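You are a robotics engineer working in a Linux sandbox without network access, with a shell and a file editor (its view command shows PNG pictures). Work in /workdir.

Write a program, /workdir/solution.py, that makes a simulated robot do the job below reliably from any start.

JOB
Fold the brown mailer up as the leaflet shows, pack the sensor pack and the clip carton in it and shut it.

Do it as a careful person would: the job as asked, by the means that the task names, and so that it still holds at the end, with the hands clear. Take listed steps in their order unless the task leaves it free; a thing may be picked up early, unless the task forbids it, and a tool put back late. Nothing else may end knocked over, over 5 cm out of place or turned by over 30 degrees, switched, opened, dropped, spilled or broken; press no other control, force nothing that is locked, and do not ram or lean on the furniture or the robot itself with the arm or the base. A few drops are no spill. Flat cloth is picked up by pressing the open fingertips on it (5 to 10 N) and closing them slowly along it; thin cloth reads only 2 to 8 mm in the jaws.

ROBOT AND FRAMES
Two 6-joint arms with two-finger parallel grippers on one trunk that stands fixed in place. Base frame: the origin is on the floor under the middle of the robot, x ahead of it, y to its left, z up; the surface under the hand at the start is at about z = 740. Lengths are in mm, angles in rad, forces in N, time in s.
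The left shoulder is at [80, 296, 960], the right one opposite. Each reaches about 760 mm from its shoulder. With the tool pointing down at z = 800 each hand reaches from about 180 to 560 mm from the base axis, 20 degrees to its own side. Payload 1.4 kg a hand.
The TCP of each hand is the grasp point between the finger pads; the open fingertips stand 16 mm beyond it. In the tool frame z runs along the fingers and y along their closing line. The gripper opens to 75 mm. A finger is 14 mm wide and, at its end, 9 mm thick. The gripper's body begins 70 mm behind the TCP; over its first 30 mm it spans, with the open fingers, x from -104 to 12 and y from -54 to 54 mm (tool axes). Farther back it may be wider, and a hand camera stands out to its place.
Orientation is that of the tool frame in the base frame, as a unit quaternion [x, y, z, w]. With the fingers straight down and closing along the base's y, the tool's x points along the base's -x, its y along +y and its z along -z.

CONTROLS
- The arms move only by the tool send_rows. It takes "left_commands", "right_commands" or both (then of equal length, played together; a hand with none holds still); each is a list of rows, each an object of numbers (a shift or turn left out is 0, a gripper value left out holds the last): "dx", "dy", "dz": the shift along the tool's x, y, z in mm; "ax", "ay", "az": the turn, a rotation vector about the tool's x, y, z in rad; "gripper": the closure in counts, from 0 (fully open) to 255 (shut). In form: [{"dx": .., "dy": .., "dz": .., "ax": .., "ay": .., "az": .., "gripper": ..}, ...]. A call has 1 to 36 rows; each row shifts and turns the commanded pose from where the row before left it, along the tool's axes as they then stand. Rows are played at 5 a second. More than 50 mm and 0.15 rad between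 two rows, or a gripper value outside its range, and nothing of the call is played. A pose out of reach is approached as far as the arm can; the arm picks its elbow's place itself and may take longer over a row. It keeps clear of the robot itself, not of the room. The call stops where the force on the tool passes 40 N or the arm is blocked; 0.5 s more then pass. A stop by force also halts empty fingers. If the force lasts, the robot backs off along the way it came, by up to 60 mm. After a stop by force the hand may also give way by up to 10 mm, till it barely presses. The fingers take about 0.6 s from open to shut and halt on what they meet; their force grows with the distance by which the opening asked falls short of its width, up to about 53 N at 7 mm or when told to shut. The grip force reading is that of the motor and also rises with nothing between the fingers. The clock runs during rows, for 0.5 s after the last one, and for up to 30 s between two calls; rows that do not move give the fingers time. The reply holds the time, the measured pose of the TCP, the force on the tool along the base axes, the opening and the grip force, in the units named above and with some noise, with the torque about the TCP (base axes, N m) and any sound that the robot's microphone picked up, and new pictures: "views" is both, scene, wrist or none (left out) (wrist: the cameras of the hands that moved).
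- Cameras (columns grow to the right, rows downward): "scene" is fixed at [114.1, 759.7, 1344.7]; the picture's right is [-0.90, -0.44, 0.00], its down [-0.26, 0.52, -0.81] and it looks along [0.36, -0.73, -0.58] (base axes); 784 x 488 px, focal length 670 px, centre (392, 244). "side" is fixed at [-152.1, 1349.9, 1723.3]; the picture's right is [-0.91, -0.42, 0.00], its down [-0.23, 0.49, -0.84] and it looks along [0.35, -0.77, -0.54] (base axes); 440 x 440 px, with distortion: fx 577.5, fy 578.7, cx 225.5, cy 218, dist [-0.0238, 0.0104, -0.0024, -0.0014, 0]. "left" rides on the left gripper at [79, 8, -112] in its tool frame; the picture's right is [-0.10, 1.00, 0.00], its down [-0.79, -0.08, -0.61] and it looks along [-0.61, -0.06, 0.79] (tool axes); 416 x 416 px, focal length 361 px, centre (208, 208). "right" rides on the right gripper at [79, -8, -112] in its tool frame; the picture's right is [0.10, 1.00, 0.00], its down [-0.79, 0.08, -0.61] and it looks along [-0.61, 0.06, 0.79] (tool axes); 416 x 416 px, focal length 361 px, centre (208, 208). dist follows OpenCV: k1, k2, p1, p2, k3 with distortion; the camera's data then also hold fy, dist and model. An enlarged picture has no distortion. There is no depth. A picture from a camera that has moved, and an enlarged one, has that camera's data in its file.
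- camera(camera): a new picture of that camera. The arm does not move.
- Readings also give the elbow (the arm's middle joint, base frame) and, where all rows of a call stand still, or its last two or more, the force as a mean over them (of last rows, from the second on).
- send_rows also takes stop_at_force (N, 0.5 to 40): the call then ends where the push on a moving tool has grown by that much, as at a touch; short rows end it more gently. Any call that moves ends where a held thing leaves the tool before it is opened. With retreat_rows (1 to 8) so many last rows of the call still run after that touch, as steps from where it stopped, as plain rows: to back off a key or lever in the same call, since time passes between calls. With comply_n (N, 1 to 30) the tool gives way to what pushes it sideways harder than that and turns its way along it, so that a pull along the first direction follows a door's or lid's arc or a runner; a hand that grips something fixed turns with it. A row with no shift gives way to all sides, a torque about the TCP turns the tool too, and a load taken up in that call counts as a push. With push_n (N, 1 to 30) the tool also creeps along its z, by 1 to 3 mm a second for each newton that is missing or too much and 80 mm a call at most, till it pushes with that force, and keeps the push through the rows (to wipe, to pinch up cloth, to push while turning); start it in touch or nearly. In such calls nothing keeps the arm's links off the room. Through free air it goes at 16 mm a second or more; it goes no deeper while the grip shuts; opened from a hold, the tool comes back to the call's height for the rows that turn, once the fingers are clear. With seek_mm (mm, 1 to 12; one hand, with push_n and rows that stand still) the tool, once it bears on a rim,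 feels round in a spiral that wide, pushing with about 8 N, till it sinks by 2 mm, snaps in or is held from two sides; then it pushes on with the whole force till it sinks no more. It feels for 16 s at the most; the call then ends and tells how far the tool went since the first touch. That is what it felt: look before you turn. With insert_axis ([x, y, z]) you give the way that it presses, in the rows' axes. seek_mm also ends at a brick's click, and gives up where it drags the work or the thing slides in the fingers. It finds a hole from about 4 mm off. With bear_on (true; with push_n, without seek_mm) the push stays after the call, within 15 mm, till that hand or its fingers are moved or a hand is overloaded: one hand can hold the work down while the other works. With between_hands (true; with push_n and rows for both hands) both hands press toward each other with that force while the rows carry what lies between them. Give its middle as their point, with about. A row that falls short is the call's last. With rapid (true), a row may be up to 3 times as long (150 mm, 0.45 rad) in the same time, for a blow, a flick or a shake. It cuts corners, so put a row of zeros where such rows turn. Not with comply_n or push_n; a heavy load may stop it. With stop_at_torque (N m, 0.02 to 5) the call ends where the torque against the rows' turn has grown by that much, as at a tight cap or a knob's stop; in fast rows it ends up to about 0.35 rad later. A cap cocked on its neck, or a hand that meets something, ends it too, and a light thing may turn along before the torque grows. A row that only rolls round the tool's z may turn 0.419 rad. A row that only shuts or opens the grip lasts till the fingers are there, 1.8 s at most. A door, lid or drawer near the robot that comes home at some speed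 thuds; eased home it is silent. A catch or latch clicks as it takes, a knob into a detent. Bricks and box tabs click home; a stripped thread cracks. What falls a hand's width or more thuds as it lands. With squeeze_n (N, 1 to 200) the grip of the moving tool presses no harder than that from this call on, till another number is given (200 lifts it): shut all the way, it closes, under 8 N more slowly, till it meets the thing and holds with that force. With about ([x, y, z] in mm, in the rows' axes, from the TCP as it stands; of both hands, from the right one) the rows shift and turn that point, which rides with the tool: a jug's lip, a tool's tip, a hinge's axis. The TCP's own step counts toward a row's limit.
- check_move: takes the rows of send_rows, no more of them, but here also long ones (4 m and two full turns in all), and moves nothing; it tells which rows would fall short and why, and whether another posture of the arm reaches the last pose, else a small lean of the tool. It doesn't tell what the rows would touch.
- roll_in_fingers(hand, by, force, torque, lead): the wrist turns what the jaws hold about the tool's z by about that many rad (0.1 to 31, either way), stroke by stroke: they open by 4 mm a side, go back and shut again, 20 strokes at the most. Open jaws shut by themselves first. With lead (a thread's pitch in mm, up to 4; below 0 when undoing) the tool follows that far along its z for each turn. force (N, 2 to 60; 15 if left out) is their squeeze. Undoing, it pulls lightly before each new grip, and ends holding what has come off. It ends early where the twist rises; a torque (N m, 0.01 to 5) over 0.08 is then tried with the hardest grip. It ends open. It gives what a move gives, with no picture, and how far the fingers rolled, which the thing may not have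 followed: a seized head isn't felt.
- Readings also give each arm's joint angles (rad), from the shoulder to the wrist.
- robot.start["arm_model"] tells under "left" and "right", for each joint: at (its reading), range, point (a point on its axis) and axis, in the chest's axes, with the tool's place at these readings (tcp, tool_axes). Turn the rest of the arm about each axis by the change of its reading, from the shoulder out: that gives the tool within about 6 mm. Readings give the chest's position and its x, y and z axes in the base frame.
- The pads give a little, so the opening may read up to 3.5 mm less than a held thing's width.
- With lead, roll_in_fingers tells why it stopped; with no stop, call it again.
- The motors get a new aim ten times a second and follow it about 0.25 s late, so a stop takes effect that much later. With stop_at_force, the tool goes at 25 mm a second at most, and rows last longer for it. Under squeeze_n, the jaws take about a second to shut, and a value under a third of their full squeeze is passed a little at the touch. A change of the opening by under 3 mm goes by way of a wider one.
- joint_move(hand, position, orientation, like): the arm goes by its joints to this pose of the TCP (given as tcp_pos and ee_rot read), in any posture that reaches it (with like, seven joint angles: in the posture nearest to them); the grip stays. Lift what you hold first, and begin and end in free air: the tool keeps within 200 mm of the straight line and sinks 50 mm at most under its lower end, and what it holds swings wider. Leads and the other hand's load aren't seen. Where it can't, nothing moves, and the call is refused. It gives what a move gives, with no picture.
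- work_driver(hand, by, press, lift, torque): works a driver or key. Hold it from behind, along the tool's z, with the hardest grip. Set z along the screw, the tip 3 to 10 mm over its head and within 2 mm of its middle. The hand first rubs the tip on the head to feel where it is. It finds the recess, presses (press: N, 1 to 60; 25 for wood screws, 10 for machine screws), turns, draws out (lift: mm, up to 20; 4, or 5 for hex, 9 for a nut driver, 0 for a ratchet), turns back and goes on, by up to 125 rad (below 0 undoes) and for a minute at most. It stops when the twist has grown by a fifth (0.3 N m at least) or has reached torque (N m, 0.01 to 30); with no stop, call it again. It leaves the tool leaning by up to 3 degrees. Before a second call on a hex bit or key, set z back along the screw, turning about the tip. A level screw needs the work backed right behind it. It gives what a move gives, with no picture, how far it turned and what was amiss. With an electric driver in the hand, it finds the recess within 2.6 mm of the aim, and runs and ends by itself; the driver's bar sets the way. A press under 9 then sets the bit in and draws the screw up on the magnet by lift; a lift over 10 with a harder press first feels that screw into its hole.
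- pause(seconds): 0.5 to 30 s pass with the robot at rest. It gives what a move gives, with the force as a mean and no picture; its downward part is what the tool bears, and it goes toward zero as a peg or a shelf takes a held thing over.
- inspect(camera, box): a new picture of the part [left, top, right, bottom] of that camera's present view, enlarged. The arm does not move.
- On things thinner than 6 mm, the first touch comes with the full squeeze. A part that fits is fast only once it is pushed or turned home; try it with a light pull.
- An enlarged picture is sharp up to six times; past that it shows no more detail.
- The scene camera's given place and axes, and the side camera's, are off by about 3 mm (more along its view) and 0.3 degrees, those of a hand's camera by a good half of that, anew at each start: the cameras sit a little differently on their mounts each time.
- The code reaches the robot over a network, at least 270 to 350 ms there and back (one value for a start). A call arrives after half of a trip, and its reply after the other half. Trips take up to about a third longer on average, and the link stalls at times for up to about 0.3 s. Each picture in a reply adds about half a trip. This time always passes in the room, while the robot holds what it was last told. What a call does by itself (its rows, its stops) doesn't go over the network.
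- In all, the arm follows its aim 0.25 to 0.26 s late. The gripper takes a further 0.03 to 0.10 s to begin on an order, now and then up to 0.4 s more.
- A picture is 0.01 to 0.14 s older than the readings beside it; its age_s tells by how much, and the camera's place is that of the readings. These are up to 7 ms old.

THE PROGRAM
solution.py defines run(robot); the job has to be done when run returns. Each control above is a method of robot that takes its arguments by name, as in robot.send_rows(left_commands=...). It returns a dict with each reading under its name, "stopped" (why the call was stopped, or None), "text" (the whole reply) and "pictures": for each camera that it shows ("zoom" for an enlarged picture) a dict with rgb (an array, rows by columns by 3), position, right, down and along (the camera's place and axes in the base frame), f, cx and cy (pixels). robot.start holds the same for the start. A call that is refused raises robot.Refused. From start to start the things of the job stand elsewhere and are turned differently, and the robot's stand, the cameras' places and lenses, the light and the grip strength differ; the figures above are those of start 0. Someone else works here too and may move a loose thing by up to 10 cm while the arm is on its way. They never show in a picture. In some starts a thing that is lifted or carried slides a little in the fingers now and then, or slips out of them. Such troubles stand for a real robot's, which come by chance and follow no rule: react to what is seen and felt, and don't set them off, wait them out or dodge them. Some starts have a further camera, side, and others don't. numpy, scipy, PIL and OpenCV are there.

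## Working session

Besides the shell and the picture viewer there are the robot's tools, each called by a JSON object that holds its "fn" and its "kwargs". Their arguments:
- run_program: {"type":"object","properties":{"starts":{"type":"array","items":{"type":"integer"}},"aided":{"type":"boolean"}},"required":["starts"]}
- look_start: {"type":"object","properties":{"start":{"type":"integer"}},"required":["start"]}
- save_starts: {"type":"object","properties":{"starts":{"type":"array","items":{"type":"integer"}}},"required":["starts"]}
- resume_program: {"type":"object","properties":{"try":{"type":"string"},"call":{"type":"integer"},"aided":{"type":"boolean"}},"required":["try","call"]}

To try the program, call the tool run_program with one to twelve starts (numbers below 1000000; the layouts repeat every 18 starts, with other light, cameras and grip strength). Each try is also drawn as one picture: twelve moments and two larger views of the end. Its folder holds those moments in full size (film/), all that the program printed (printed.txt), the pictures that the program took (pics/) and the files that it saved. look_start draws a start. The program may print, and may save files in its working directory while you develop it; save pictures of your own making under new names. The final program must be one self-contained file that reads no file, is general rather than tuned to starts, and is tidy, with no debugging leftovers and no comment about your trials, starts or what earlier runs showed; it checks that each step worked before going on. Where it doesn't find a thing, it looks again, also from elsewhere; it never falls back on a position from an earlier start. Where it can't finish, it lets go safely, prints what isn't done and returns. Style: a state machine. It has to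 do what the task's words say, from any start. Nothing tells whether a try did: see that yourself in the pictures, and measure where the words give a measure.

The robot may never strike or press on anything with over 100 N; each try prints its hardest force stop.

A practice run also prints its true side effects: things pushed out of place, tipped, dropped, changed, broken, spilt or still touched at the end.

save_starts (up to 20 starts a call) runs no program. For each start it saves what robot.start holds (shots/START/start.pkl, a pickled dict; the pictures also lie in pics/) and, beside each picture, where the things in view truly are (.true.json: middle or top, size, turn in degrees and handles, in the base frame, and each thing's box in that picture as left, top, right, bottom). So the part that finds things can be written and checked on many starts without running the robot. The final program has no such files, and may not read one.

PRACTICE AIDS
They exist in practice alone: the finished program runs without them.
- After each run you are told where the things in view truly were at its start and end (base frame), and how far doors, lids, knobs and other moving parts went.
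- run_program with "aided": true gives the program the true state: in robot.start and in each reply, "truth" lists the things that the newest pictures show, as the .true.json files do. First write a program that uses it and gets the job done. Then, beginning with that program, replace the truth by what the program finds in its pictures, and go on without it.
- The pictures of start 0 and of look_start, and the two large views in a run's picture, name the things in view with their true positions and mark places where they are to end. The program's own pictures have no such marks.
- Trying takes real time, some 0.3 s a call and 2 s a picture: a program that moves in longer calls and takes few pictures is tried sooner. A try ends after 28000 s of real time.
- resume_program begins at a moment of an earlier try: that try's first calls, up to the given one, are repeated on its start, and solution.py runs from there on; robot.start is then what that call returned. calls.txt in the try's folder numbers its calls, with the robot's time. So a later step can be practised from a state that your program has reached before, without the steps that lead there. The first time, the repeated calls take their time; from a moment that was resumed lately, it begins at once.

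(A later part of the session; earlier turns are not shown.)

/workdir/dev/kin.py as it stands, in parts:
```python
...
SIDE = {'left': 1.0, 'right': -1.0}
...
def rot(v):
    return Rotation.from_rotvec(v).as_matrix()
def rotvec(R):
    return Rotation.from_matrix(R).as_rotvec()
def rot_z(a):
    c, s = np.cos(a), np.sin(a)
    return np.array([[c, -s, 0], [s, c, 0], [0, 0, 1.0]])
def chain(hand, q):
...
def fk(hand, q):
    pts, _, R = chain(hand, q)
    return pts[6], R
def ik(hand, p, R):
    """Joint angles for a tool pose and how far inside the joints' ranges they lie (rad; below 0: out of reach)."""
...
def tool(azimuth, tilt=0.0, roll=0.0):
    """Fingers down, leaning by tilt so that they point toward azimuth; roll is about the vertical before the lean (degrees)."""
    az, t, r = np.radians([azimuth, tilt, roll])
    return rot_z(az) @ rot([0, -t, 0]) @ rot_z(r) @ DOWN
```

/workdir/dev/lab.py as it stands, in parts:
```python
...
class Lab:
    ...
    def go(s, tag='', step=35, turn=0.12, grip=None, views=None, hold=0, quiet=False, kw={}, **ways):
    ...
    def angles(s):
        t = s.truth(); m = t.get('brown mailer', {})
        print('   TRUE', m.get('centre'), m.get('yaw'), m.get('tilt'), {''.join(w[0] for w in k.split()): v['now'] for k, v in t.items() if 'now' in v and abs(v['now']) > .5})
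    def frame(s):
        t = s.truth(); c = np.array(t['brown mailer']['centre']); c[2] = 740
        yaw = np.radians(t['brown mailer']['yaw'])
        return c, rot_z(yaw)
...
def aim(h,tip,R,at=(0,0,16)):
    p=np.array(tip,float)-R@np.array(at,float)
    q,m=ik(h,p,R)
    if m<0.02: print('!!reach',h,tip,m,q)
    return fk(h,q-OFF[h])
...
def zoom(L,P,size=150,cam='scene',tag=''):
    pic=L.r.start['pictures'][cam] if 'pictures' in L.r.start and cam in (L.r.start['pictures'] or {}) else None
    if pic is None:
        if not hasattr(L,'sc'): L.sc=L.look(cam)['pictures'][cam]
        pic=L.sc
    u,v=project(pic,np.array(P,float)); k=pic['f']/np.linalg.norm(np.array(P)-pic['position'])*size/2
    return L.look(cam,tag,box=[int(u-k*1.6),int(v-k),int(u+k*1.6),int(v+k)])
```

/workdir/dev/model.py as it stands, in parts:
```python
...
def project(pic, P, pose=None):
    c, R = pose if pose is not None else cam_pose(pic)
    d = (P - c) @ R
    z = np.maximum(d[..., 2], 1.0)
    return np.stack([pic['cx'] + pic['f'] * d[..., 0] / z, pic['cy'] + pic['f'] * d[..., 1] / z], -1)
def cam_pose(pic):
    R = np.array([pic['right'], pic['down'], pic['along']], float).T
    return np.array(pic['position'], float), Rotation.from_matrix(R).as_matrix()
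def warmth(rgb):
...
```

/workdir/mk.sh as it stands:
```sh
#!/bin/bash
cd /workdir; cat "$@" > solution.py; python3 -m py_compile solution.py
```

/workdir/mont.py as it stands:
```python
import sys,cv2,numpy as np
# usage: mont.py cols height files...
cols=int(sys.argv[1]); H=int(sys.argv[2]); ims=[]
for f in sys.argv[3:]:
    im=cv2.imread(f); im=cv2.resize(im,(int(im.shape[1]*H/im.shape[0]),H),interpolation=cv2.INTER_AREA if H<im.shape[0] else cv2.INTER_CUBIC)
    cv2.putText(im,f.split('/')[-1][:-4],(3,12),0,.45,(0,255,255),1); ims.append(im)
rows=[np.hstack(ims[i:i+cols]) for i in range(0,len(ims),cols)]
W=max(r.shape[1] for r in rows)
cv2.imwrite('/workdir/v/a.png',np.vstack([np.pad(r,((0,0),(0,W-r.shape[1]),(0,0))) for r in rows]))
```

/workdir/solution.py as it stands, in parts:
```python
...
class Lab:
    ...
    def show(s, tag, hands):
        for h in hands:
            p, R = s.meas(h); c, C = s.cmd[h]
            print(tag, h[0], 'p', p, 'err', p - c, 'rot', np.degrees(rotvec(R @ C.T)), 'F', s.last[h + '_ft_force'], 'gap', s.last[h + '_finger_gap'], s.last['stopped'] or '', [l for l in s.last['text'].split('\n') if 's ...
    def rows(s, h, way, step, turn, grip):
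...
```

View /workdir/v/a.png

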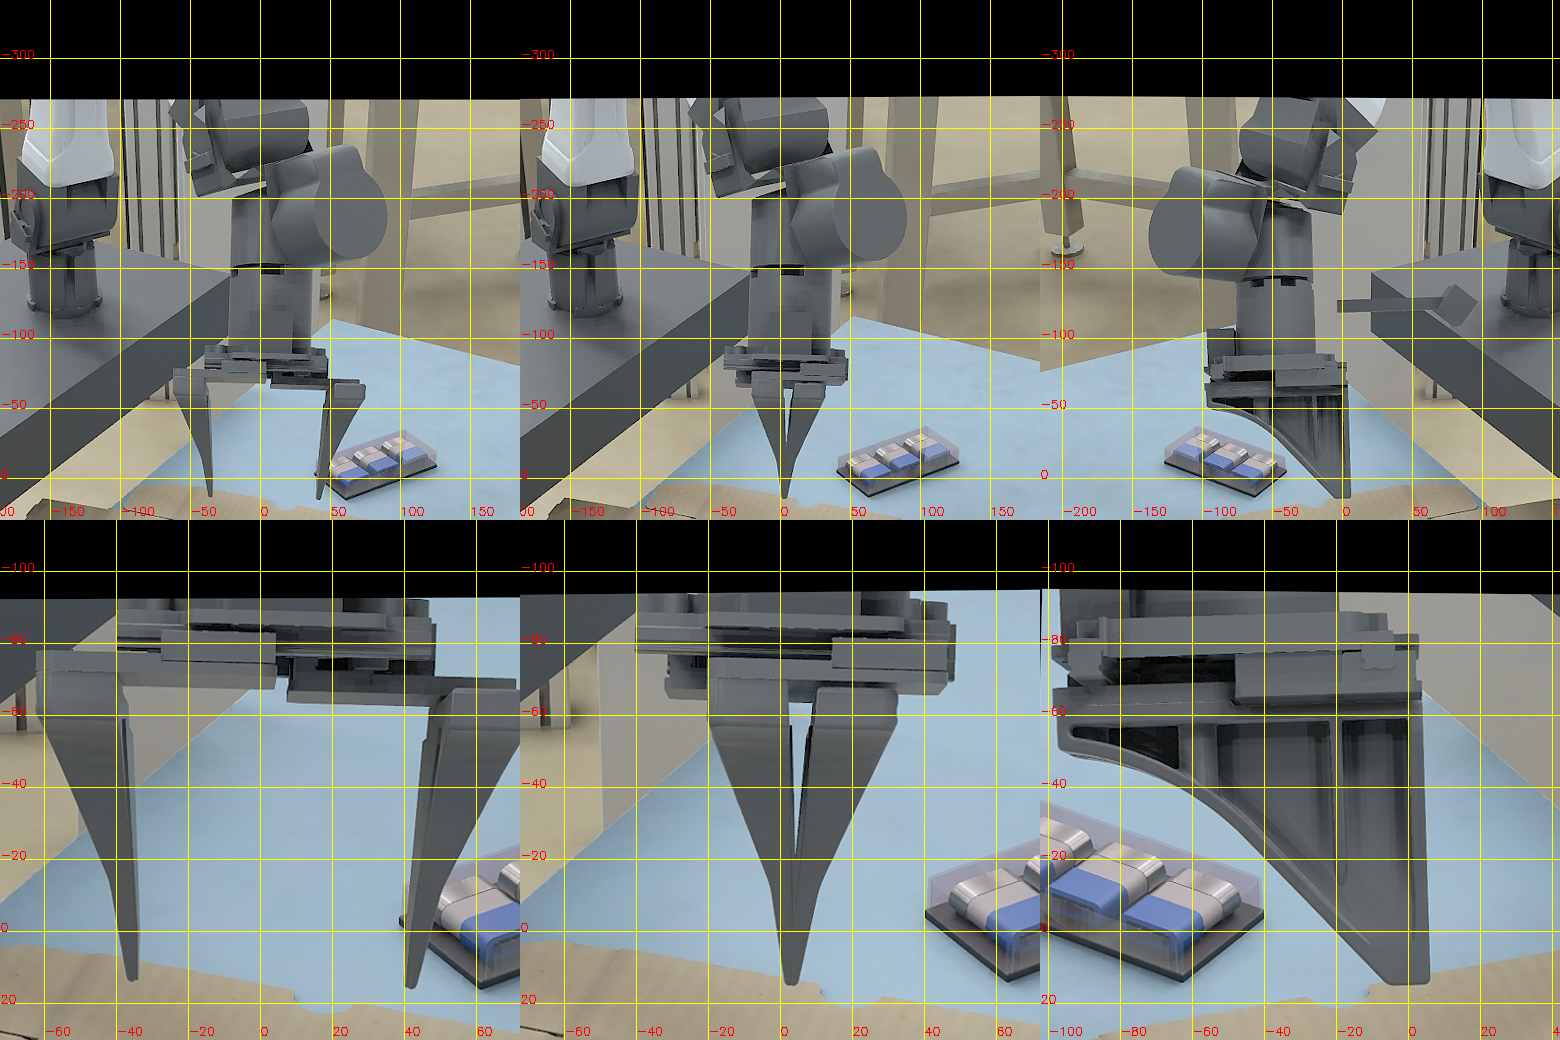

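```bash
cd /workdir
cat > dev/e4.py <<'E'
def exp(L):
    c,Rm=L.frame(); W=lambda x,y,z: c+Rm@[x,y,z]; yaw=np.degrees(np.arctan2(Rm[1,0],Rm[0,0]))
    Rl=tool(-45,25)
    L.go('h',left=[aim('left',W(-20,0,60),Rl)],grip=255,quiet=True)
    L.go('h',left=aim('left',W(-20,0,-22),Rl),step=10,hold=1)
    def best(h,p,az,t): return max([tool(az,t,r) for r in (90,-90)],key=lambda R:ik(h,p,R)[1])
    for tilt,g in [(45,0),(60,0),(25,0),(45,255)]:
        R=best('right',W(215,0,0),yaw+180,tilt)
        at=(0,(0 if g else 38.5)*(-np.sign(R[2,1])),16)
        A=lambda x,z: aim('right',W(x,0,z),R,at)
        L.go('a',right=A(220,50),grip=g,quiet=True)
        L.go('a',right=A(220,-12),step=10,hold=1)
        for x in [200,190,180]:
            L.go('s%d'%x,right=A(x,-12),step=4); L.angles()
        zoom(L,W(180,0,10),100)
        L.go('u',right=A(175,15),step=4); L.angles()
        L.go('b',right=[A(230,15),A(230,50)],step=15,quiet=True); L.angles()
        c,Rm=L.frame()
E
./mk.sh dev/kin.py dev/model.py dev/lab.py dev/e4.py
```

```text
(no output)
```

{"fn": "run_program", "kwargs": {"starts": [5], "aided": true}}

```text
start 5: the program ran to its end; ended at 65 s after 34 calls; force stops 0; side effects: sb box is still touched; picture: runs/007_start5/film.png
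truly, at the start (base frame, mm): brown mailer middle [372.0, -50.0, 741.0], turned -70.0 degrees; sensor pack middle [329.0, 347.0, 748.0], turned -22.0 degrees; brown mailer inside top [375.0, -49.0, 742.0], turned -70.0 degrees; clip carton middle [328.0, -361.0, 748.0], turned -117.0 degrees; brown mailer left inner wall middle [310.0, 116.0, 741.0], turned to 0.0 degrees (shut 90.0, open 0.0); brown mailer left wall top middle [321.0, 87.0, 741.0], turned to 0.0 degrees (shut 90.0, open 0.0); brown mailer right front ear middle [333.0, -178.0, 741.0], turned to -0.0 degrees (shut 90.0, open 0.0); brown mailer left outer wall middle [332.0, 58.0, 741.0], turned to -0.0 degrees (shut 90.0, open 0.0); brown mailer right outer wall middle [411.0, -158.0, 741.0], turned to -0.0 degrees (shut 90.0, open 0.0); brown mailer right wall top middle [422.0, -187.0, 741.0], turned to 0.0 degrees (shut 90.0, open 0.0); brown mailer right inner wall middle [433.0, -216.0, 741.0], turned to 0.0 degrees (shut 90.0, open 0.0); brown mailer left back ear middle [410.0, 78.0, 741.0], turned to 0.0 degrees (shut 90.0, open 0.0); brown mailer left front ear middle [259.0, 22.0, 741.0], turned to -0.0 degrees (shut 90.0, open 0.0); brown mailer front wall middle [294.0, -79.0, 741.0], turned to 0.0 degrees (shut 90.0, open 0.0); brown mailer right back ear middle [484.0, -122.0, 741.0], turned to 0.0 degrees (shut 90.0, open 0.0); brown mailer left lid wing middle [492.0, 100.0, 741.0], turned to 0.0 degrees (shut 90.0, open 0.0)
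truly, at the end (base frame, mm): brown mailer middle [372.0, -51.0, 741.0], turned -70.0 degrees; sensor pack middle [329.0, 347.0, 748.0], turned -22.0 degrees; brown mailer inside top [376.0, -50.0, 742.0], turned -70.0 degrees; clip carton middle [328.0, -361.0, 748.0], turned -117.0 degrees; brown mailer back wall middle [450.0, -23.0, 741.0], turned to 0.0 degrees (shut 90.0, open 0.0); brown mailer right inner wall middle [434.0, -217.0, 741.0], turned to 0.0 degrees (shut 90.0, open 0.0); brown mailer front wall middle [295.0, -80.0, 741.0], turned to 0.0 degrees (shut 90.0, open 0.0); brown mailer left outer wall middle [333.0, 57.0, 741.0], turned to 0.0 degrees (shut 90.0, open 0.0); brown mailer right wall top middle [423.0, -188.0, 741.0], turned to -0.1 degrees (shut 90.0, open 0.0); brown mailer left back ear middle [411.0, 77.0, 741.0], turned to 0.0 degrees (shut 90.0, open 0.0); brown mailer left front ear middle [260.0, 21.0, 741.0], turned to 0.0 degrees (shut 90.0, open 0.0); brown mailer left wall top middle [322.0, 86.0, 741.0], turned to -0.0 degrees (shut 90.0, open 0.0); brown mailer right outer wall middle [412.0, -159.0, 741.0], turned to 0.0 degrees (shut 90.0, open 0.0); brown mailer right back ear middle [485.0, -123.0, 741.0], turned to 0.0 degrees (shut 90.0, open 0.0); brown mailer right front ear middle [334.0, -179.0, 741.0], turned to 0.0 degrees (shut 90.0, open 0.0); brown mailer left inner wall middle [311.0, 115.0, 741.0], turned to -0.0 degrees (shut 90.0, open 0.0)
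truly, parts that move: brown mailer left inner wall turns from 90 (shut) to 0 (open) degrees: 0 at the start, 0 to 0 on the way, -0 at the end; brown mailer left wall top turns from 90 (shut) to 0 (open) degrees: 0 at the start, 0 to 0 on the way, -0 at the end; brown mailer right front ear turns from 90 (shut) to 0 (open) degrees: -0 at the start, -0 to -0 on the way, 0 at the end; brown mailer left outer wall turns from 90 (shut) to 0 (open) degrees: -0 at the start, -0 to -0 on the way, 0 at the end; brown mailer right outer wall turns from 90 (shut) to 0 (open) degrees: -0 at the start, -0 to -0 on the way, 0 at the end; brown mailer right wall top turns from 90 (shut) to 0 (open) degrees: 0 at the start, -0.1 to 0 on the way, -0.1 at the end; brown mailer right inner wall turns from 90 (shut) to 0 (open) degrees: 0 at the start, 0 to 0 on the way, 0 at the end; brown mailer left back ear turns from 90 (shut) to 0 (open) degrees: 0 at the start, 0 to 0 on the way, 0 at the end
2.05  14.36  23.24] rot [-21.05  73.09 -59.91] F [-0.1, -1.1, 0.9] gap 75.2  
   TRUE [372.0, -51.0, 741.0] -70.0 0 {}
!!reach right [ 433.56 -219.14  728.  ] -0.23280154292153776 [-0.17  1.08  1.51  1.27  0.72  2.29]
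s180 r p [ 423.2 -194.8  794.8] err [-23.14  12.31  18.89] rot [-20.94  72.75 -59.93] F [-2.5, 1.5, 1.6] gap 75.2  
   TRUE [372.0, -51.0, 741.0] -70.0 0 {}
!!reach right [ 431.85 -214.45  755.  ] -0.24601716847535293 [-0.16  1.    1.54  1.3   0.71  2.31]
u r p [ 449.7 -196.8  801.5] err [ 5.62  5.42 -1.59] rot [-21.15  72.88 -59.84] F [-2.7, 0.2, 0.0] gap 75.2  
   TRUE [372.0, -51.0, 741.0] -70.0 0 {}
!!reach right [ 450.66 -266.13  755.  ] -0.11987955335402312 [-0.27  1.12  1.3   1.51  0.79  2.18]
!!reach right [ 450.66 -266.13  790.  ] -0.11987955335402312 [-0.27  1.04  1.31  1.59  0.79  2.18]
   TRUE [372.0, -51.0, 741.0] -70.0 0 {}
a r p [ 446.5 -231.1  776.8] err [ -8.75 -11.51  14.5 ] rot [ 6.02 12.36  4.34] F [3.9, -0.8, 5.6] gap 74.8  
s200 r p [ 443.5 -223.1  776.7] err [ -4.27 -22.94  14.1 ] rot [ 4.59 10.81  4.13] F [6.2, -2.7, 3.3] gap 74.9  
   TRUE [372.0, -51.0, 741.0] -70.0 0 {}
s190 r p [ 440.5 -213.8  776.7] err [ -3.5  -23.35  13.94] rot [ 4.56 10.42  4.03] F [3.3, -2.9, 3.8] gap 74.9  
   TRUE [372.0, -51.0, 741.0] -70.0 0 {}
s180 r p [ 439.1 -210.6  776.2] err [ -1.13 -29.86  13.27] rot [3.46 9.79 3.96] F [-1.5, -4.9, 3.3] gap 74.9  
   TRUE [372.0, -51.0, 741.0] -70.0 0 {}
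u r p [ 430.5 -193.1  795.4] err [ -7.39 -17.15   5.39] rot [ 5.36 12.5   4.84] F [-2.3, -0.4, -0.3] gap 74.9  
   TRUE [372.0, -51.0, 741.0] -70.0 0 {}
   TRUE [372.0, -51.0, 741.0] -70.0 0 {}
a r p [ 457.7 -254.   766.2] err [-11.39   5.82  26.24] rot [-11.32   4.22   4.33] F [0.2, 0.6, 0.7] gap 0.0  
s200 r p [ 446.9 -239.6  757.1] err [-14.89   0.94  16.73] rot [-11.98   4.71   4.55] F [3.2, -1.5, 0.4] gap 0.0  
   TRUE [372.0, -51.0, 741.0] -70.0 0 {}
s190 r p [ 443.3 -231.6  757.4] err [-14.83  -0.71  16.82] rot [-11.96   4.58   4.47] F [1.9, -0.5, 0.3] gap 0.0  
   TRUE [372.0, -51.0, 741.0] -70.0 0 {}
s180 r p [ 440.2 -223.1  757.6] err [-14.26  -1.86  16.78] rot [-12.08   4.43   4.37] F [1.5, 0.2, 0.5] gap 0.0  
   TRUE [372.0, -51.0, 741.0] -70.0 0 {}
u r p [ 438.4 -211.9  778.8] err [-13.76   4.5   10.87] rot [-11.83   4.28   4.81] F [5.7, -0.1, -2.1] gap 0.0  
   TRUE [372.0, -51.0, 741.0] -70.0 0 {}
!!reach right [ 450.66 -267.13  790.  ] 0.004007488033557438 [-0.15  1.23  0.82  1.53  0.9  -0.66]
   TRUE [372.0, -51.0, 741.0] -70.0 0 {}
```

```bash
cd /workdir; cat > dry.py <<'E'
import sys,pickle,json,glob,copy,io,contextlib,os
import numpy as np
from scipy.spatial.transform import Rotation
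src=open('solution.py').read(); G={}; exec(src,G)
if os.path.isdir(sys.argv[1]) and len(sys.argv)>2:
    log=pickle.load(open(sys.argv[1]+'/log.pkl','rb')); st=[e for e in log if e['tag']==sys.argv[2] and 'left_tcp_pos' in e][-1]
    st['pictures']=pickle.load(open(f"shots/{int(sys.argv[1].split('start')[-1])%18}/start.pkl",'rb'))['pictures']
else:
    s=int(sys.argv[1]); st=pickle.load(open(f'shots/{s}/start.pkl','rb')); th={}
    for f in glob.glob(f'shots/{s}/pics/*.true.json'):
        for t in json.load(open(f))['things']: th[t['name']]=t
    st['truth']=list(th.values())
class M:
    start=st; cur=dict(st)
    def send_rows(s,**k):
        s.cur=dict(s.cur)
        for h in ('left','right'):
            p=np.array(s.cur[h+'_tcp_pos']); R=Rotation.from_quat(s.cur[h+'_ee_rot']).as_matrix(); worst=(9,)
            for r in k.get(h+'_commands',[]):
                p=p+R@[r.get(a,0) for a in('dx','dy','dz')]; R=R@G['rot']([r.get(a,0) for a in('ax','ay','az')])
                q,m=G['ik'](h,p,R)
                if m<worst[0]: worst=(m,p,q)
            if worst[0]<.02: print('!!path',h,*worst)
            s.cur[h+'_tcp_pos']=p; s.cur[h+'_ee_rot']=Rotation.from_matrix(R).as_quat()
        return s.cur
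    def inspect(s,camera,box=None): return {'pictures':{**st['pictures'],'zoom':st['pictures']['scene']},'truth':st['truth']}
    def camera(s,camera): return s.inspect(camera)
    def pause(s,**k): return s.cur
G['Lab'].save=lambda s:None
b=io.StringIO()
with contextlib.redirect_stdout(b): G['run'](M())
print('\n'.join(l for l in b.getvalue().split('\n') if '!!' in l)[:2500] or 'dry ok')
E
cat > dev/e4.py <<'E'
def exp(L):
    c,Rm=L.frame(); W=lambda x,y,z: c+Rm@[x,y,z]; yaw=np.degrees(np.arctan2(Rm[1,0],Rm[0,0]))
    Rl=tool(45,25)
    L.go('h',right=[aim('right',W(20,0,60),Rl)],grip=255,quiet=True)
    L.go('h',right=aim('right',W(20,0,-22),Rl),step=10,hold=1)
    for tilt,g in [(45,0),(60,0),(25,0),(45,255)]:
        R=tool(yaw,tilt,90)
        at=(0,(0 if g else 38.5)*(-np.sign(R[2,1])),16)
        A=lambda x,z: aim('left',W(-x,0,z),R,at)
        L.go('a',left=A(220,50),grip=g,quiet=True)
        L.go('a',left=A(220,-12),step=10,hold=1)
        for x in [195,180]:
            L.go('s%d'%x,left=A(x,-12),step=4); L.angles()
        zoom(L,W(-180,0,10),100)
        L.go('u',left=A(175,15),step=4); L.angles()
        L.go('b',left=[A(230,15),A(230,50)],step=15,quiet=True); L.angles()
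        c,Rm=L.frame()
E
./mk.sh dev/kin.py dev/model.py dev/lab.py dev/e4.py; python3 dry.py 5
```

```text
dry ok
```

{"fn": "run_program", "kwargs": {"starts": [5], "aided": true}}

```text
start 5: the program ran to its end; ended at 57 s after 30 calls; force stops 1, the hardest at 45 N; side effects: sb box is still touched; picture: runs/008_start5/film.png
truly, at the start (base frame, mm): brown mailer middle [372.0, -50.0, 741.0], turned -70.0 degrees; sensor pack middle [329.0, 347.0, 748.0], turned -22.0 degrees; brown mailer inside top [375.0, -49.0, 742.0], turned -70.0 degrees; clip carton middle [328.0, -361.0, 748.0], turned -117.0 degrees; brown mailer left inner wall middle [310.0, 116.0, 741.0], turned to 0.0 degrees (shut 90.0, open 0.0); brown mailer left wall top middle [321.0, 87.0, 741.0], turned to 0.0 degrees (shut 90.0, open 0.0); brown mailer right front ear middle [333.0, -178.0, 741.0], turned to -0.0 degrees (shut 90.0, open 0.0); brown mailer left outer wall middle [332.0, 58.0, 741.0], turned to -0.0 degrees (shut 90.0, open 0.0); brown mailer right outer wall middle [411.0, -158.0, 741.0], turned to -0.0 degrees (shut 90.0, open 0.0); brown mailer right wall top middle [422.0, -187.0, 741.0], turned to 0.0 degrees (shut 90.0, open 0.0); brown mailer right inner wall middle [433.0, -216.0, 741.0], turned to 0.0 degrees (shut 90.0, open 0.0); brown mailer left back ear middle [410.0, 78.0, 741.0], turned to 0.0 degrees (shut 90.0, open 0.0); brown mailer left front ear middle [259.0, 22.0, 741.0], turned to -0.0 degrees (shut 90.0, open 0.0); brown mailer front wall middle [294.0, -79.0, 741.0], turned to 0.0 degrees (shut 90.0, open 0.0); brown mailer right back ear middle [484.0, -122.0, 741.0], turned to 0.0 degrees (shut 90.0, open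 0.0); brown mailer left lid wing middle [492.0, 100.0, 741.0], turned to 0.0 degrees (shut 90.0, open 0.0)
truly, at the end (base frame, mm): brown mailer middle [372.0, -50.0, 741.0], turned -70.0 degrees; sensor pack middle [329.0, 347.0, 748.0], turned -22.0 degrees; brown mailer inside top [375.0, -49.0, 742.0], turned -70.0 degrees; clip carton middle [328.0, -361.0, 748.0], turned -117.0 degrees; brown mailer back wall middle [449.0, -21.0, 741.0], turned to 0.0 degrees (shut 90.0, open 0.0); brown mailer right outer wall middle [412.0, -158.0, 741.0], turned to 0.0 degrees (shut 90.0, open 0.0); brown mailer front wall middle [295.0, -79.0, 741.0], turned to 0.0 degrees (shut 90.0, open 0.0); brown mailer right back ear middle [485.0, -122.0, 741.0], turned to 0.0 degrees (shut 90.0, open 0.0); brown mailer right wall top middle [423.0, -187.0, 741.0], turned to -0.0 degrees (shut 90.0, open 0.0); brown mailer right front ear middle [333.0, -178.0, 741.0], turned to 0.0 degrees (shut 90.0, open 0.0); brown mailer left inner wall middle [310.0, 116.0, 741.0], turned to -0.0 degrees (shut 90.0, open 0.0); brown mailer left outer wall middle [332.0, 58.0, 741.0], turned to 0.0 degrees (shut 90.0, open 0.0); brown mailer left back ear middle [411.0, 78.0, 741.0], turned to 0.0 degrees (shut 90.0, open 0.0); brown mailer lid middle [525.0, 7.0, 741.0], turned to -0.0 degrees (shut 90.0, open 0.0); brown mailer left wall top middle [321.0, 87.0, 741.0], turned to -0.0 degrees (shut 90.0, open 0.0); brown mailer left front ear middle [259.0, 22.0, 741.0], turned to -0.0 degrees (shut 90.0, open 0.0)
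truly, parts that move: brown mailer left inner wall turns from 90 (shut) to 0 (open) degrees: 0 at the start, 0 to 0 on the way, -0 at the end; brown mailer left wall top turns from 90 (shut) to 0 (open) degrees: 0 at the start, 0 to 0 on the way, -0 at the end; brown mailer right front ear turns from 90 (shut) to 0 (open) degrees: -0 at the start, -0 to -0 on the way, 0 at the end; brown mailer left outer wall turns from 90 (shut) to 0 (open) degrees: -0 at the start, -0 to -0 on the way, 0 at the end; brown mailer right outer wall turns from 90 (shut) to 0 (open) degrees: -0 at the start, -0 to -0 on the way, 0 at the end; brown mailer right wall top turns from 90 (shut) to 0 (open) degrees: 0 at the start, 0 to 0 on the way, -0 at the end; brown mailer right inner wall turns from 90 (shut) to 0 (open) degrees: 0 at the start, 0 to 0 on the way, -0 at the end; brown mailer left back ear turns from 90 (shut) to 0 (open) degrees: 0 at the start, 0 to 0 on the way, 0 at the end
 p [310.6 136.1 785.1] err [-0.59  0.5  13.97] rot [-1.71  0.53  0.47] F [-3.5, 9.8, 16.2] gap 74.8  
s195 l p [311.7 134.5 786.9] err [-7.3  23.59 14.91] rot [-1.5   4.26  3.43] F [-0.2, 0.8, 1.1] gap 74.9 stopped in row 6 (left hand): the force on the tool passed its limit at 45 N (the readings are from after the stop); the commanded pose is now the measured one 
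   TRUE [372.0, -50.0, 741.0] -70.0 0 {}
s180 l p [316.  131.2 785.8] err [-7.65 35.04 13.32] rot [-0.53  5.03  5.31] F [-4.1, 14.6, 14.4] gap 74.8  
   TRUE [372.0, -50.0, 741.0] -70.0 0 {}
u l p [321.3 116.  810. ] err [-3.51 24.62  9.98] rot [-0.56  3.05  3.33] F [1.1, 0.0, -0.6] gap 74.9  
   TRUE [372.0, -50.0, 741.0] -70.0 0 {}
   TRUE [372.0, -50.0, 741.0] -70.0 0 {}
a l p [299.6 170.3 808.6] err [-7.03 23.17 35.94] rot [-1.04  2.92  3.29] F [0.2, 0.5, 0.5] gap 74.9  
s195 l p [308.1 145.8 809.2] err [-6.4  23.4  35.46] rot [-1.    2.92  3.1 ] F [0.5, 0.1, 0.1] gap 74.9  
   TRUE [372.0, -50.0, 741.0] -70.0 0 {}
s180 l p [314.5 131.6 809. ] err [-4.68 23.98 34.65] rot [-1.32  3.25  3.11] F [-0.5, 1.8, 1.1] gap 74.9  
   TRUE [372.0, -50.0, 741.0] -70.0 0 {}
u l p [315.9 126.2 835.2] err [-4.54 23.44 33.22] rot [-1.38  3.37  2.89] F [-0.3, 0.5, -1.4] gap 74.9  
   TRUE [372.0, -50.0, 741.0] -70.0 0 {}
   TRUE [372.0, -50.0, 741.0] -70.0 0 {}
a l p [309.9 143.3 800.5] err [-5.81 21.78 36.56] rot [-1.43  2.78  3.01] F [0.7, -0.4, 0.4] gap 74.9  
s195 l p [318.4 119.4 799.6] err [-5.01 22.36 35.1 ] rot [-1.28  2.95  2.96] F [-1.3, 0.9, -0.2] gap 74.9  
   TRUE [372.0, -50.0, 741.0] -70.0 0 {}
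s180 l p [323.5 106.4 800.4] err [-4.52 23.99 35.57] rot [-1.17  2.8   2.98] F [-2.6, 1.5, 0.8] gap 74.9  
   TRUE [372.0, -50.0, 741.0] -70.0 0 {}
u l p [325.1 100.9 824.3] err [-4.04 23.16 32.08] rot [-0.96  3.27  2.87] F [1.6, -0.2, -0.8] gap 74.9  
   TRUE [372.0, -50.0, 741.0] -70.0 0 {}
   TRUE [372.0, -50.0, 741.0] -70.0 0 {}
a l p [294.3 184.2 788.8] err [-8.64 21.57 46.31] rot [-1.09  2.58  3.24] F [0.0, 0.0, 0.3] gap 0.0  
s195 l p [301.1 159.7 789.3] err [-9.74 21.95 45.89] rot [-1.24  2.98  3.14] F [0.3, 0.0, 0.6] gap 0.0  
   TRUE [372.0, -50.0, 741.0] -70.0 0 {}
s180 l p [306.4 144.8 789.3] err [-9.14 21.9  45.35] rot [-1.21  3.06  3.08] F [0.3, -0.1, 0.7] gap 0.0  
   TRUE [372.0, -50.0, 741.0] -70.0 0 {}
u l p [309.1 140.4 815.4] err [-7.66 22.37 43.88] rot [-1.17  3.16  3.03] F [-0.2, -0.1, -1.5] gap 0.0  
   TRUE [372.0, -50.0, 741.0] -70.0 0 {}
   TRUE [372.0, -50.0, 741.0] -70.0 0 {}
```

```bash
cd /workdir; d=$(ls -d runs/* | tail -1); head -16 $d/printed.txt; python3 mont.py 2 350 $d/pics/*zoom.png
```

```text
h r p [385.8 -52.8 765.1] err [ 2.52  0.55 21.26] rot [-0.1  -0.39 -0.36] F [-6.8, -4.8, 16.5] gap 0.0  
a l p [310.6 136.1 785.1] err [-0.59  0.5  13.97] rot [-1.71  0.53  0.47] F [-3.5, 9.8, 16.2] gap 74.8  
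s195 l p [311.7 134.5 786.9] err [-7.3  23.59 14.91] rot [-1.5   4.26  3.43] F [-0.2, 0.8, 1.1] gap 74.9 stopped in row 6 (left hand): the force on the tool passed its limit at 45 N (the readings are from after the stop); the commanded pose is now the measured one 
   TRUE [372.0, -50.0, 741.0] -70.0 0 {}
s180 l p [316.  131.2 785.8] err [-7.65 35.04 13.32] rot [-0.53  5.03  5.31] F [-4.1, 14.6, 14.4] gap 74.8  
   TRUE [372.0, -50.0, 741.0] -70.0 0 {}
u l p [321.3 116.  810. ] err [-3.51 24.62  9.98] rot [-0.56  3.05  3.33] F [1.1, 0.0, -0.6] gap 74.9  
   TRUE [372.0, -50.0, 741.0] -70.0 0 {}
   TRUE [372.0, -50.0, 741.0] -70.0 0 {}
a l p [299.6 170.3 808.6] err [-7.03 23.17 35.94] rot [-1.04  2.92  3.29] F [0.2, 0.5, 0.5] gap 74.9  
s195 l p [308.1 145.8 809.2] err [-6.4  23.4  35.46] rot [-1.    2.92  3.1 ] F [0.5, 0.1, 0.1] gap 74.9  
   TRUE [372.0, -50.0, 741.0] -70.0 0 {}
s180 l p [314.5 131.6 809. ] err [-4.68 23.98 34.65] rot [-1.32  3.25  3.11] F [-0.5, 1.8, 1.1] gap 74.9  
   TRUE [372.0, -50.0, 741.0] -70.0 0 {}
u l p [315.9 126.2 835.2] err [-4.54 23.44 33.22] rot [-1.38  3.37  2.89] F [-0.3, 0.5, -1.4] gap 74.9  
   TRUE [372.0, -50.0, 741.0] -70.0 0 {}
```

View /workdir/v/a.png

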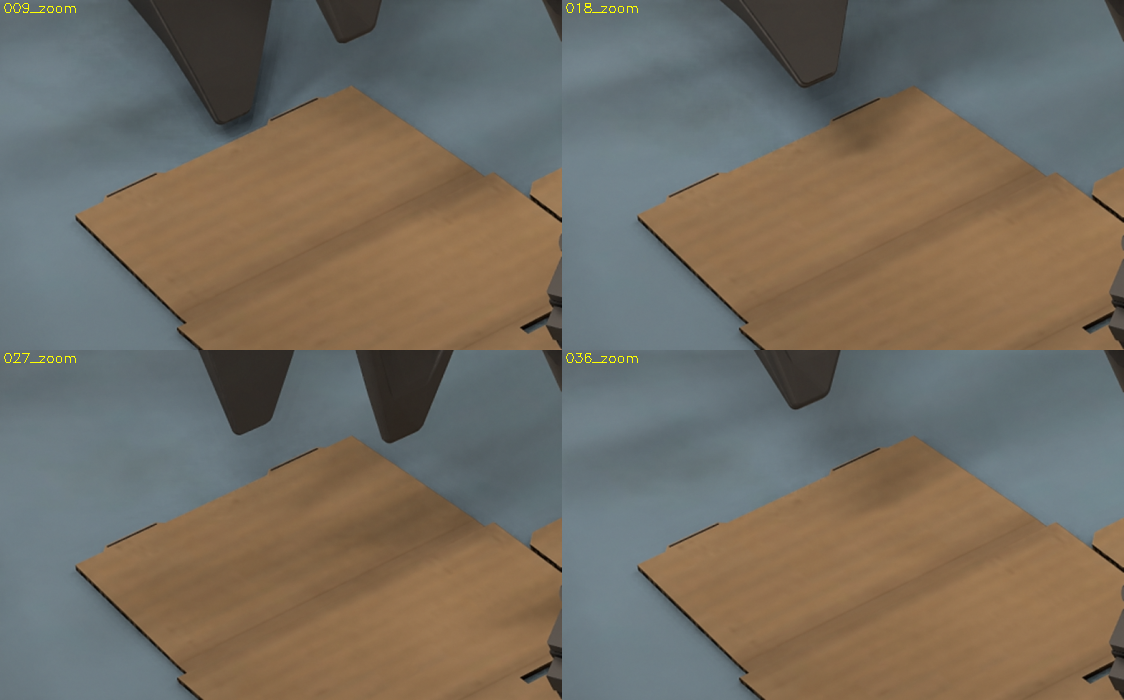

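```bash
cd /workdir; cat > an4.py <<'E'
import pickle
exec(open('dev/kin.py').read())
np.set_printoptions(precision=2, suppress=True, linewidth=200)
out=pickle.load(open('v/cal.pkl','rb'))
for s,(c,D) in out.items():
  for h in SIDE:
    E=[d for d in D if d['h']==h]
    e=np.degrees([d['qc']-d['q'] for d in E]); dq=np.degrees([d['q']-d['qp'] for d in E])
    f=lambda m,g:np.array([g(e[m[:,j],j]) for j in range(6)])
    print(s,h,'+',f(dq>5,np.median),'-',f(dq<-5,np.median),'sd',f(dq>5,np.std))
log=pickle.load(open('runs/003_start5/log.pkl','rb'))
for e in log:
    if e['tag'][0]=='z':
        q=np.delete(e['left_joint angles'],2); pts,ax,R=chain('left',q)
        J=np.vstack([np.cross(ax,pts[6]-pts[:6]).T/1000,ax.T])
        print(e['tag'],np.degrees(ik('left',*e['cmd']['left'])[0]-q),J.T@np.r_[e['left_ft_force'],e['left_moment']])
log=pickle.load(open('runs/008_start5/log.pkl','rb'))
for e,h in [(log[2],'right'),(log[4],'left')]:
        q=np.delete(e[h+'_joint angles'],2); pts,ax,R=chain(h,q)
        J=np.vstack([np.cross(ax,pts[6]-pts[:6]).T/1000,ax.T])
        print(e['tag'],np.degrees(ik(h,*e['cmd'][h])[0]-q),J.T@np.r_[e[h+'_ft_force'],e[h+'_moment']])
E
python3 an4.py
```

```text
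5 left + [ 0.11  0.17  0.1  -0.02  0.12  0.1 ] - [-0.11 -0.41 -0.22 -0.3  -0.17 -0.33] sd [0.13 0.56 0.23 0.43 0.08 0.16]
5 right + [0.06 0.1  0.36 0.21 0.14 0.34] - [-0.17 -0.59 -0.07 -0.32 -0.22 -0.19] sd [0.12 0.23 0.21 0.25 0.22 0.11]
4 left + [ 0.15  0.34 -0.01  0.19  0.12  0.41] - [-0.05 -0.3  -0.21  0.08 -0.14 -0.1 ] sd [0.1  0.41 0.29 0.35 0.13 0.19]
4 right + [ 0.25  0.23 -0.07  0.39  0.29  0.48] - [-0.19 -0.5  -0.69  0.38 -0.1   0.19] sd [0.1  0.35 0.47 0.46 0.24 0.17]
17 left + [-0.01 -0.06  0.2   0.19  0.13  0.18] - [-0.11 -0.66  0.1  -0.16 -0.23 -0.22] sd [0.16 0.32 0.3  0.29 0.1  0.23]
17 right + [ 0.11  0.04  0.1  -0.    0.29  0.05] - [-0.17 -0.36  0.38 -0.04 -0.05 -0.34] sd [0.18 0.31 0.51 0.35 0.1  0.15]
z780 [ 0.17  0.41  0.53 -0.52  0.14  0.16] [ 0.3  -0.06  0.03  0.09 -0.12  0.03]
z770 [ 0.06  0.34  0.33 -0.25  0.14  0.16] [ 0.18  0.05  0.12  0.11 -0.05  0.01]
z765 [ 0.06  0.55  0.03 -0.21  0.14  0.16] [ 0.13  0.27  0.45  0.33 -0.05  0.01]
z762 [ 0.06  0.63 -0.06 -0.27  0.14  0.16] [ 0.39  0.09 -0.04 -0.06 -0.12  0.03]
z759 [ 0.06  0.48  0.08 -0.37  0.14  0.16] [-0.01 -0.55 -0.18  0.1  -0.02  0.02]
z756 [ 0.06  0.8   0.21 -0.81  0.14  0.16] [ 0.16 -0.71  0.07  0.45 -0.06  0.03]
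z753 [ 0.06  1.12  0.33 -1.14  0.14  0.16] [-0.4  -1.68 -0.63  0.25  0.17 -0.06]
z750 [ 0.06  1.44  0.44 -1.58  0.14  0.16] [ 0.08 -1.8  -0.79  0.16 -0.02  0.  ]
z747 [ 0.06  1.66  0.54 -2.01  0.14  0.16] [ 0.16 -2.25 -0.78  0.39 -0.06  0.02]
z744 [ 0.06  2.    0.63 -2.43  0.14  0.16] [ 0.04 -2.99 -1.45  0.13 -0.04  0.01]
z740 [ 0.06  2.45  0.73 -2.88  0.14  0.16] [-0.15 -3.17 -1.14  0.52  0.06 -0.02]
z735 [ 0.06  2.92  0.84 -3.57  0.14  0.16] [ 0.17 -3.85 -0.9   1.12 -0.05  0.05]
h [-0.04  3.46  0.8  -4.06 -0.54 -0.17] [ 0.11 -4.6  -0.43  0.76 -0.12  0.07]
a [ 0.92  3.07 -0.28 -2.68  1.81 -0.62] [-1.9  -2.87  0.05  0.34 -0.43  0.19]
```

```bash
cd /workdir
cat > dev/lab.py <<'E'
import pickle, time
np.set_printoptions(precision=1, suppress=True, linewidth=200)
OFF={'left':np.radians([-1.18,0.53,0.75,1.54,-0.21,0.54]),'right':np.radians([-0.87,0.98,-0.03,3.84,2.23,1.81])}
KP=np.array([80,80,80,10,10,10.]); LAG=np.radians([.15,.45,.4,.25,.14,.16])
TIP=np.array([0,0,16.])
def wp(p,R=None,F=None,at=TIP): return dict(p=np.array(p,float),R=R,F=np.zeros(3) if F is None else np.array(F,float),at=np.array(at,float))
class Lab:
    def __init__(s, robot):
        s.r = robot; s.log = []; s.last = robot.start
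        s.cmd = {h: s.meas(h) for h in SIDE}; s.goal={}; s.lag={}
        for h in SIDE: s.sync(h)
        s.keep('start', robot.start)
    def sync(s,h):
        s.cmd[h]=s.meas(h); p,R=s.true(h); s.goal[h]=wp(p+R@TIP,R); s.lag[h]=np.zeros(6)
    def true(s,h): return fk(h,ik(h,*s.meas(h))[0]+OFF[h])
    def keep(s, tag, rep):
        s.last = rep
        d = {k: v for k, v in rep.items()}
        d['tag'] = tag; d['cmd'] = dict(s.cmd); s.log.append(d)
    def save(s):
        pickle.dump(s.log, open('log.pkl', 'wb'))
    def meas(s, h):
        return np.array(s.last[h + '_tcp_pos'], float), Rotation.from_quat(s.last[h + '_ee_rot']).as_matrix()
    def show(s, tag, hands):
        c,Rm=s.frame()
        for h in hands:
            p,R=s.true(h); g=s.goal[h]; t=p+R@g['at']
            print(tag, h[0], 'tip', (t-c)@Rm, 'err', (t-g['p'])@Rm, 'F', np.array(s.last[h + '_ft_force'])@Rm, 'gap', s.last[h + '_finger_gap'], (s.last['stopped'] or '')[:90], [l for l in s.last['text'].split('\n') if 'sound' in l.lower() or 'click' in l.lower() or 'hear' in l.lower()] or '', s.angs())
    def rows(s, h, way, step, turn, grip):
        out = []
        for w in way:
            g=s.goal[h]; w=dict(w); w['R']=g['R'] if w['R'] is None else w['R']
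            p0=g['p']+g['R']@(w['at']-g['at']); rv=rotvec(g['R'].T@w['R'])
            n = int(max(1, np.ceil(np.linalg.norm(w['p']-p0)/step), np.ceil(np.linalg.norm(rv)/turn), np.ceil(np.linalg.norm(w['F']-g['F'])/3)))
            q0=ik(h,p0-g['R']@w['at'],g['R'])[0]
            for i in range(1,n+1):
                u=i/n; R=g['R']@rot(rv*u); t=p0+(w['p']-p0)*u; F=g['F']+(w['F']-g['F'])*u
                q,m=ik(h,t-R@w['at'],R)
                if m<0.02 and i==n: print('!!reach',h,t,round(m,2),q)
                s.lag[h]=np.clip(s.lag[h]+(q-q0)*2,-LAG,LAG); q0=q
                pts,ax,_=chain(h,q)
                qc=q-OFF[h]+s.lag[h]*(step<=15)+np.cross(ax,t-pts[:6])@F/1000/KP
                p1,R1=fk(h,qc); p,C=s.cmd[h]; d=C.T@(p1-p); a=rotvec(C.T@R1)
                k=int(max(1,np.ceil(np.linalg.norm(d)/49),np.ceil(np.linalg.norm(a)/.149)))
                for j in range(k):
                    l=rot(a*j/k).T@d/k
                    row=dict(zip(('dx','dy','dz','ax','ay','az'),map(float,np.r_[l,a/k])))
                    if grip is not None: row['gripper'] = grip
                    out.append(row)
                s.cmd[h]=(p1,R1)
            s.goal[h]=w
        return out
    def go(s, tag='', step=35, turn=0.12, grip=None, views=None, hold=0, quiet=False, kw={}, **ways):
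        rows = {h: s.rows(h, w if isinstance(w, list) else [w], step, turn, grip.get(h) if isinstance(grip,dict) else grip) for h, w in ways.items()}
        n = max(len(r) for r in rows.values()) + hold
        for r in rows.values(): r += [dict(dx=0.0)] * (n - len(r))
        for i in range(0, n, 36):
            a = {h + '_commands': r[i:i + 36] for h, r in rows.items()}
            if views and i + 36 >= n: a['views'] = views
            s.keep(tag, s.r.send_rows(**a, **kw))
            if s.last['stopped']: break
        if not quiet or s.last['stopped']: s.show(tag, ways)
        if s.last['stopped']:
            for h in ways: s.sync(h)
        return s.last
    def look(s, cam, tag='', box=None):
        rep = s.r.inspect(camera=cam, box=box) if box else s.r.camera(camera=cam)
        keep = s.last; s.keep(tag or cam, rep)
        if 'left_tcp_pos' not in rep: s.last = keep
        return rep
    def truth(s):
        return {t['name'].replace('brown mailer ', ''): t for t in s.last.get('truth', [])}
    def angs(s):
        return ' '.join('%s=%.0f'%(''.join(w[0] for w in k.split()), v['now']) for k, v in sorted(s.truth().items()) if 'now' in v and abs(v['now']) > .5)
    def angles(s):
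        m = s.truth().get('brown mailer', {})
        print('   TRUE', m.get('centre'), m.get('yaw'), m.get('tilt'), s.angs())
    def frame(s):
        t = s.truth()
        if 'brown mailer' in t:
            c = np.array(t['brown mailer']['centre']); c[2] = 740
            s.fr=c, rot_z(np.radians(t['brown mailer']['yaw']))
        return s.fr
def zoom(L,P,size=150,cam='scene',tag=''):
    if not hasattr(L,'sc'): L.sc=(L.r.start.get('pictures') or {}).get(cam) or L.look(cam)['pictures'][cam]
    pic=L.sc
    u,v=project(pic,np.array(P,float)); k=pic['f']/np.linalg.norm(np.array(P)-pic['position'])*size/2
    return L.look(cam,tag,box=[int(max(0,u-k*1.6)),int(max(0,v-k)),int(min(784,u+k*1.6)),int(min(488,v+k))])
def run(robot):
    L = Lab(robot)
    try: exp(L)
    finally: L.save()
E
cat > dev/e4.py <<'E'
def exp(L):
    c,Rm=L.frame(); W=lambda x,y,z: c+Rm@[x,y,z]; yaw=np.degrees(np.arctan2(Rm[1,0],Rm[0,0]))
    Rl=tool(45,25)
    L.go('h',right=wp(W(20,0,40),Rl),grip=255,quiet=True)
    L.go('h',right=[wp(W(20,0,2)),wp(W(20,0,2),F=[0,0,-10])],step=10,hold=1)
    for tilt,g,roll in [(45,0,90),(20,255,90),(45,255,90),(10,255,0)]:
        R=tool(yaw,tilt,roll)
        at=(0,(0 if g else 38.5)*(-np.sign(R[2,1])),16)
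        A=lambda x,z,fx=0,fz=0: wp(W(-x,0,z),R,Rm@[fx,0,fz],at)
        L.go('a',left=A(215,40),grip=g,quiet=True)
        L.go('a',left=[A(215,0),A(215,0,0,-1.5)],step=6,hold=1)
        L.go('s',left=[A(205,0,0,-1.5),A(205,0,4,-1)],step=3)
        zoom(L,W(-180,0,10),100)
        L.go('u',left=A(204,10,4),step=2)
        L.go('u',left=A(200,25,3),step=3)
        zoom(L,W(-180,0,10),100)
        L.go('b',left=[A(230,25),A(230,50)],step=15)
        c,Rm=L.frame()
E
./mk.sh dev/kin.py dev/model.py dev/lab.py dev/e4.py; python3 dry.py 5
```

```text
dry ok
```

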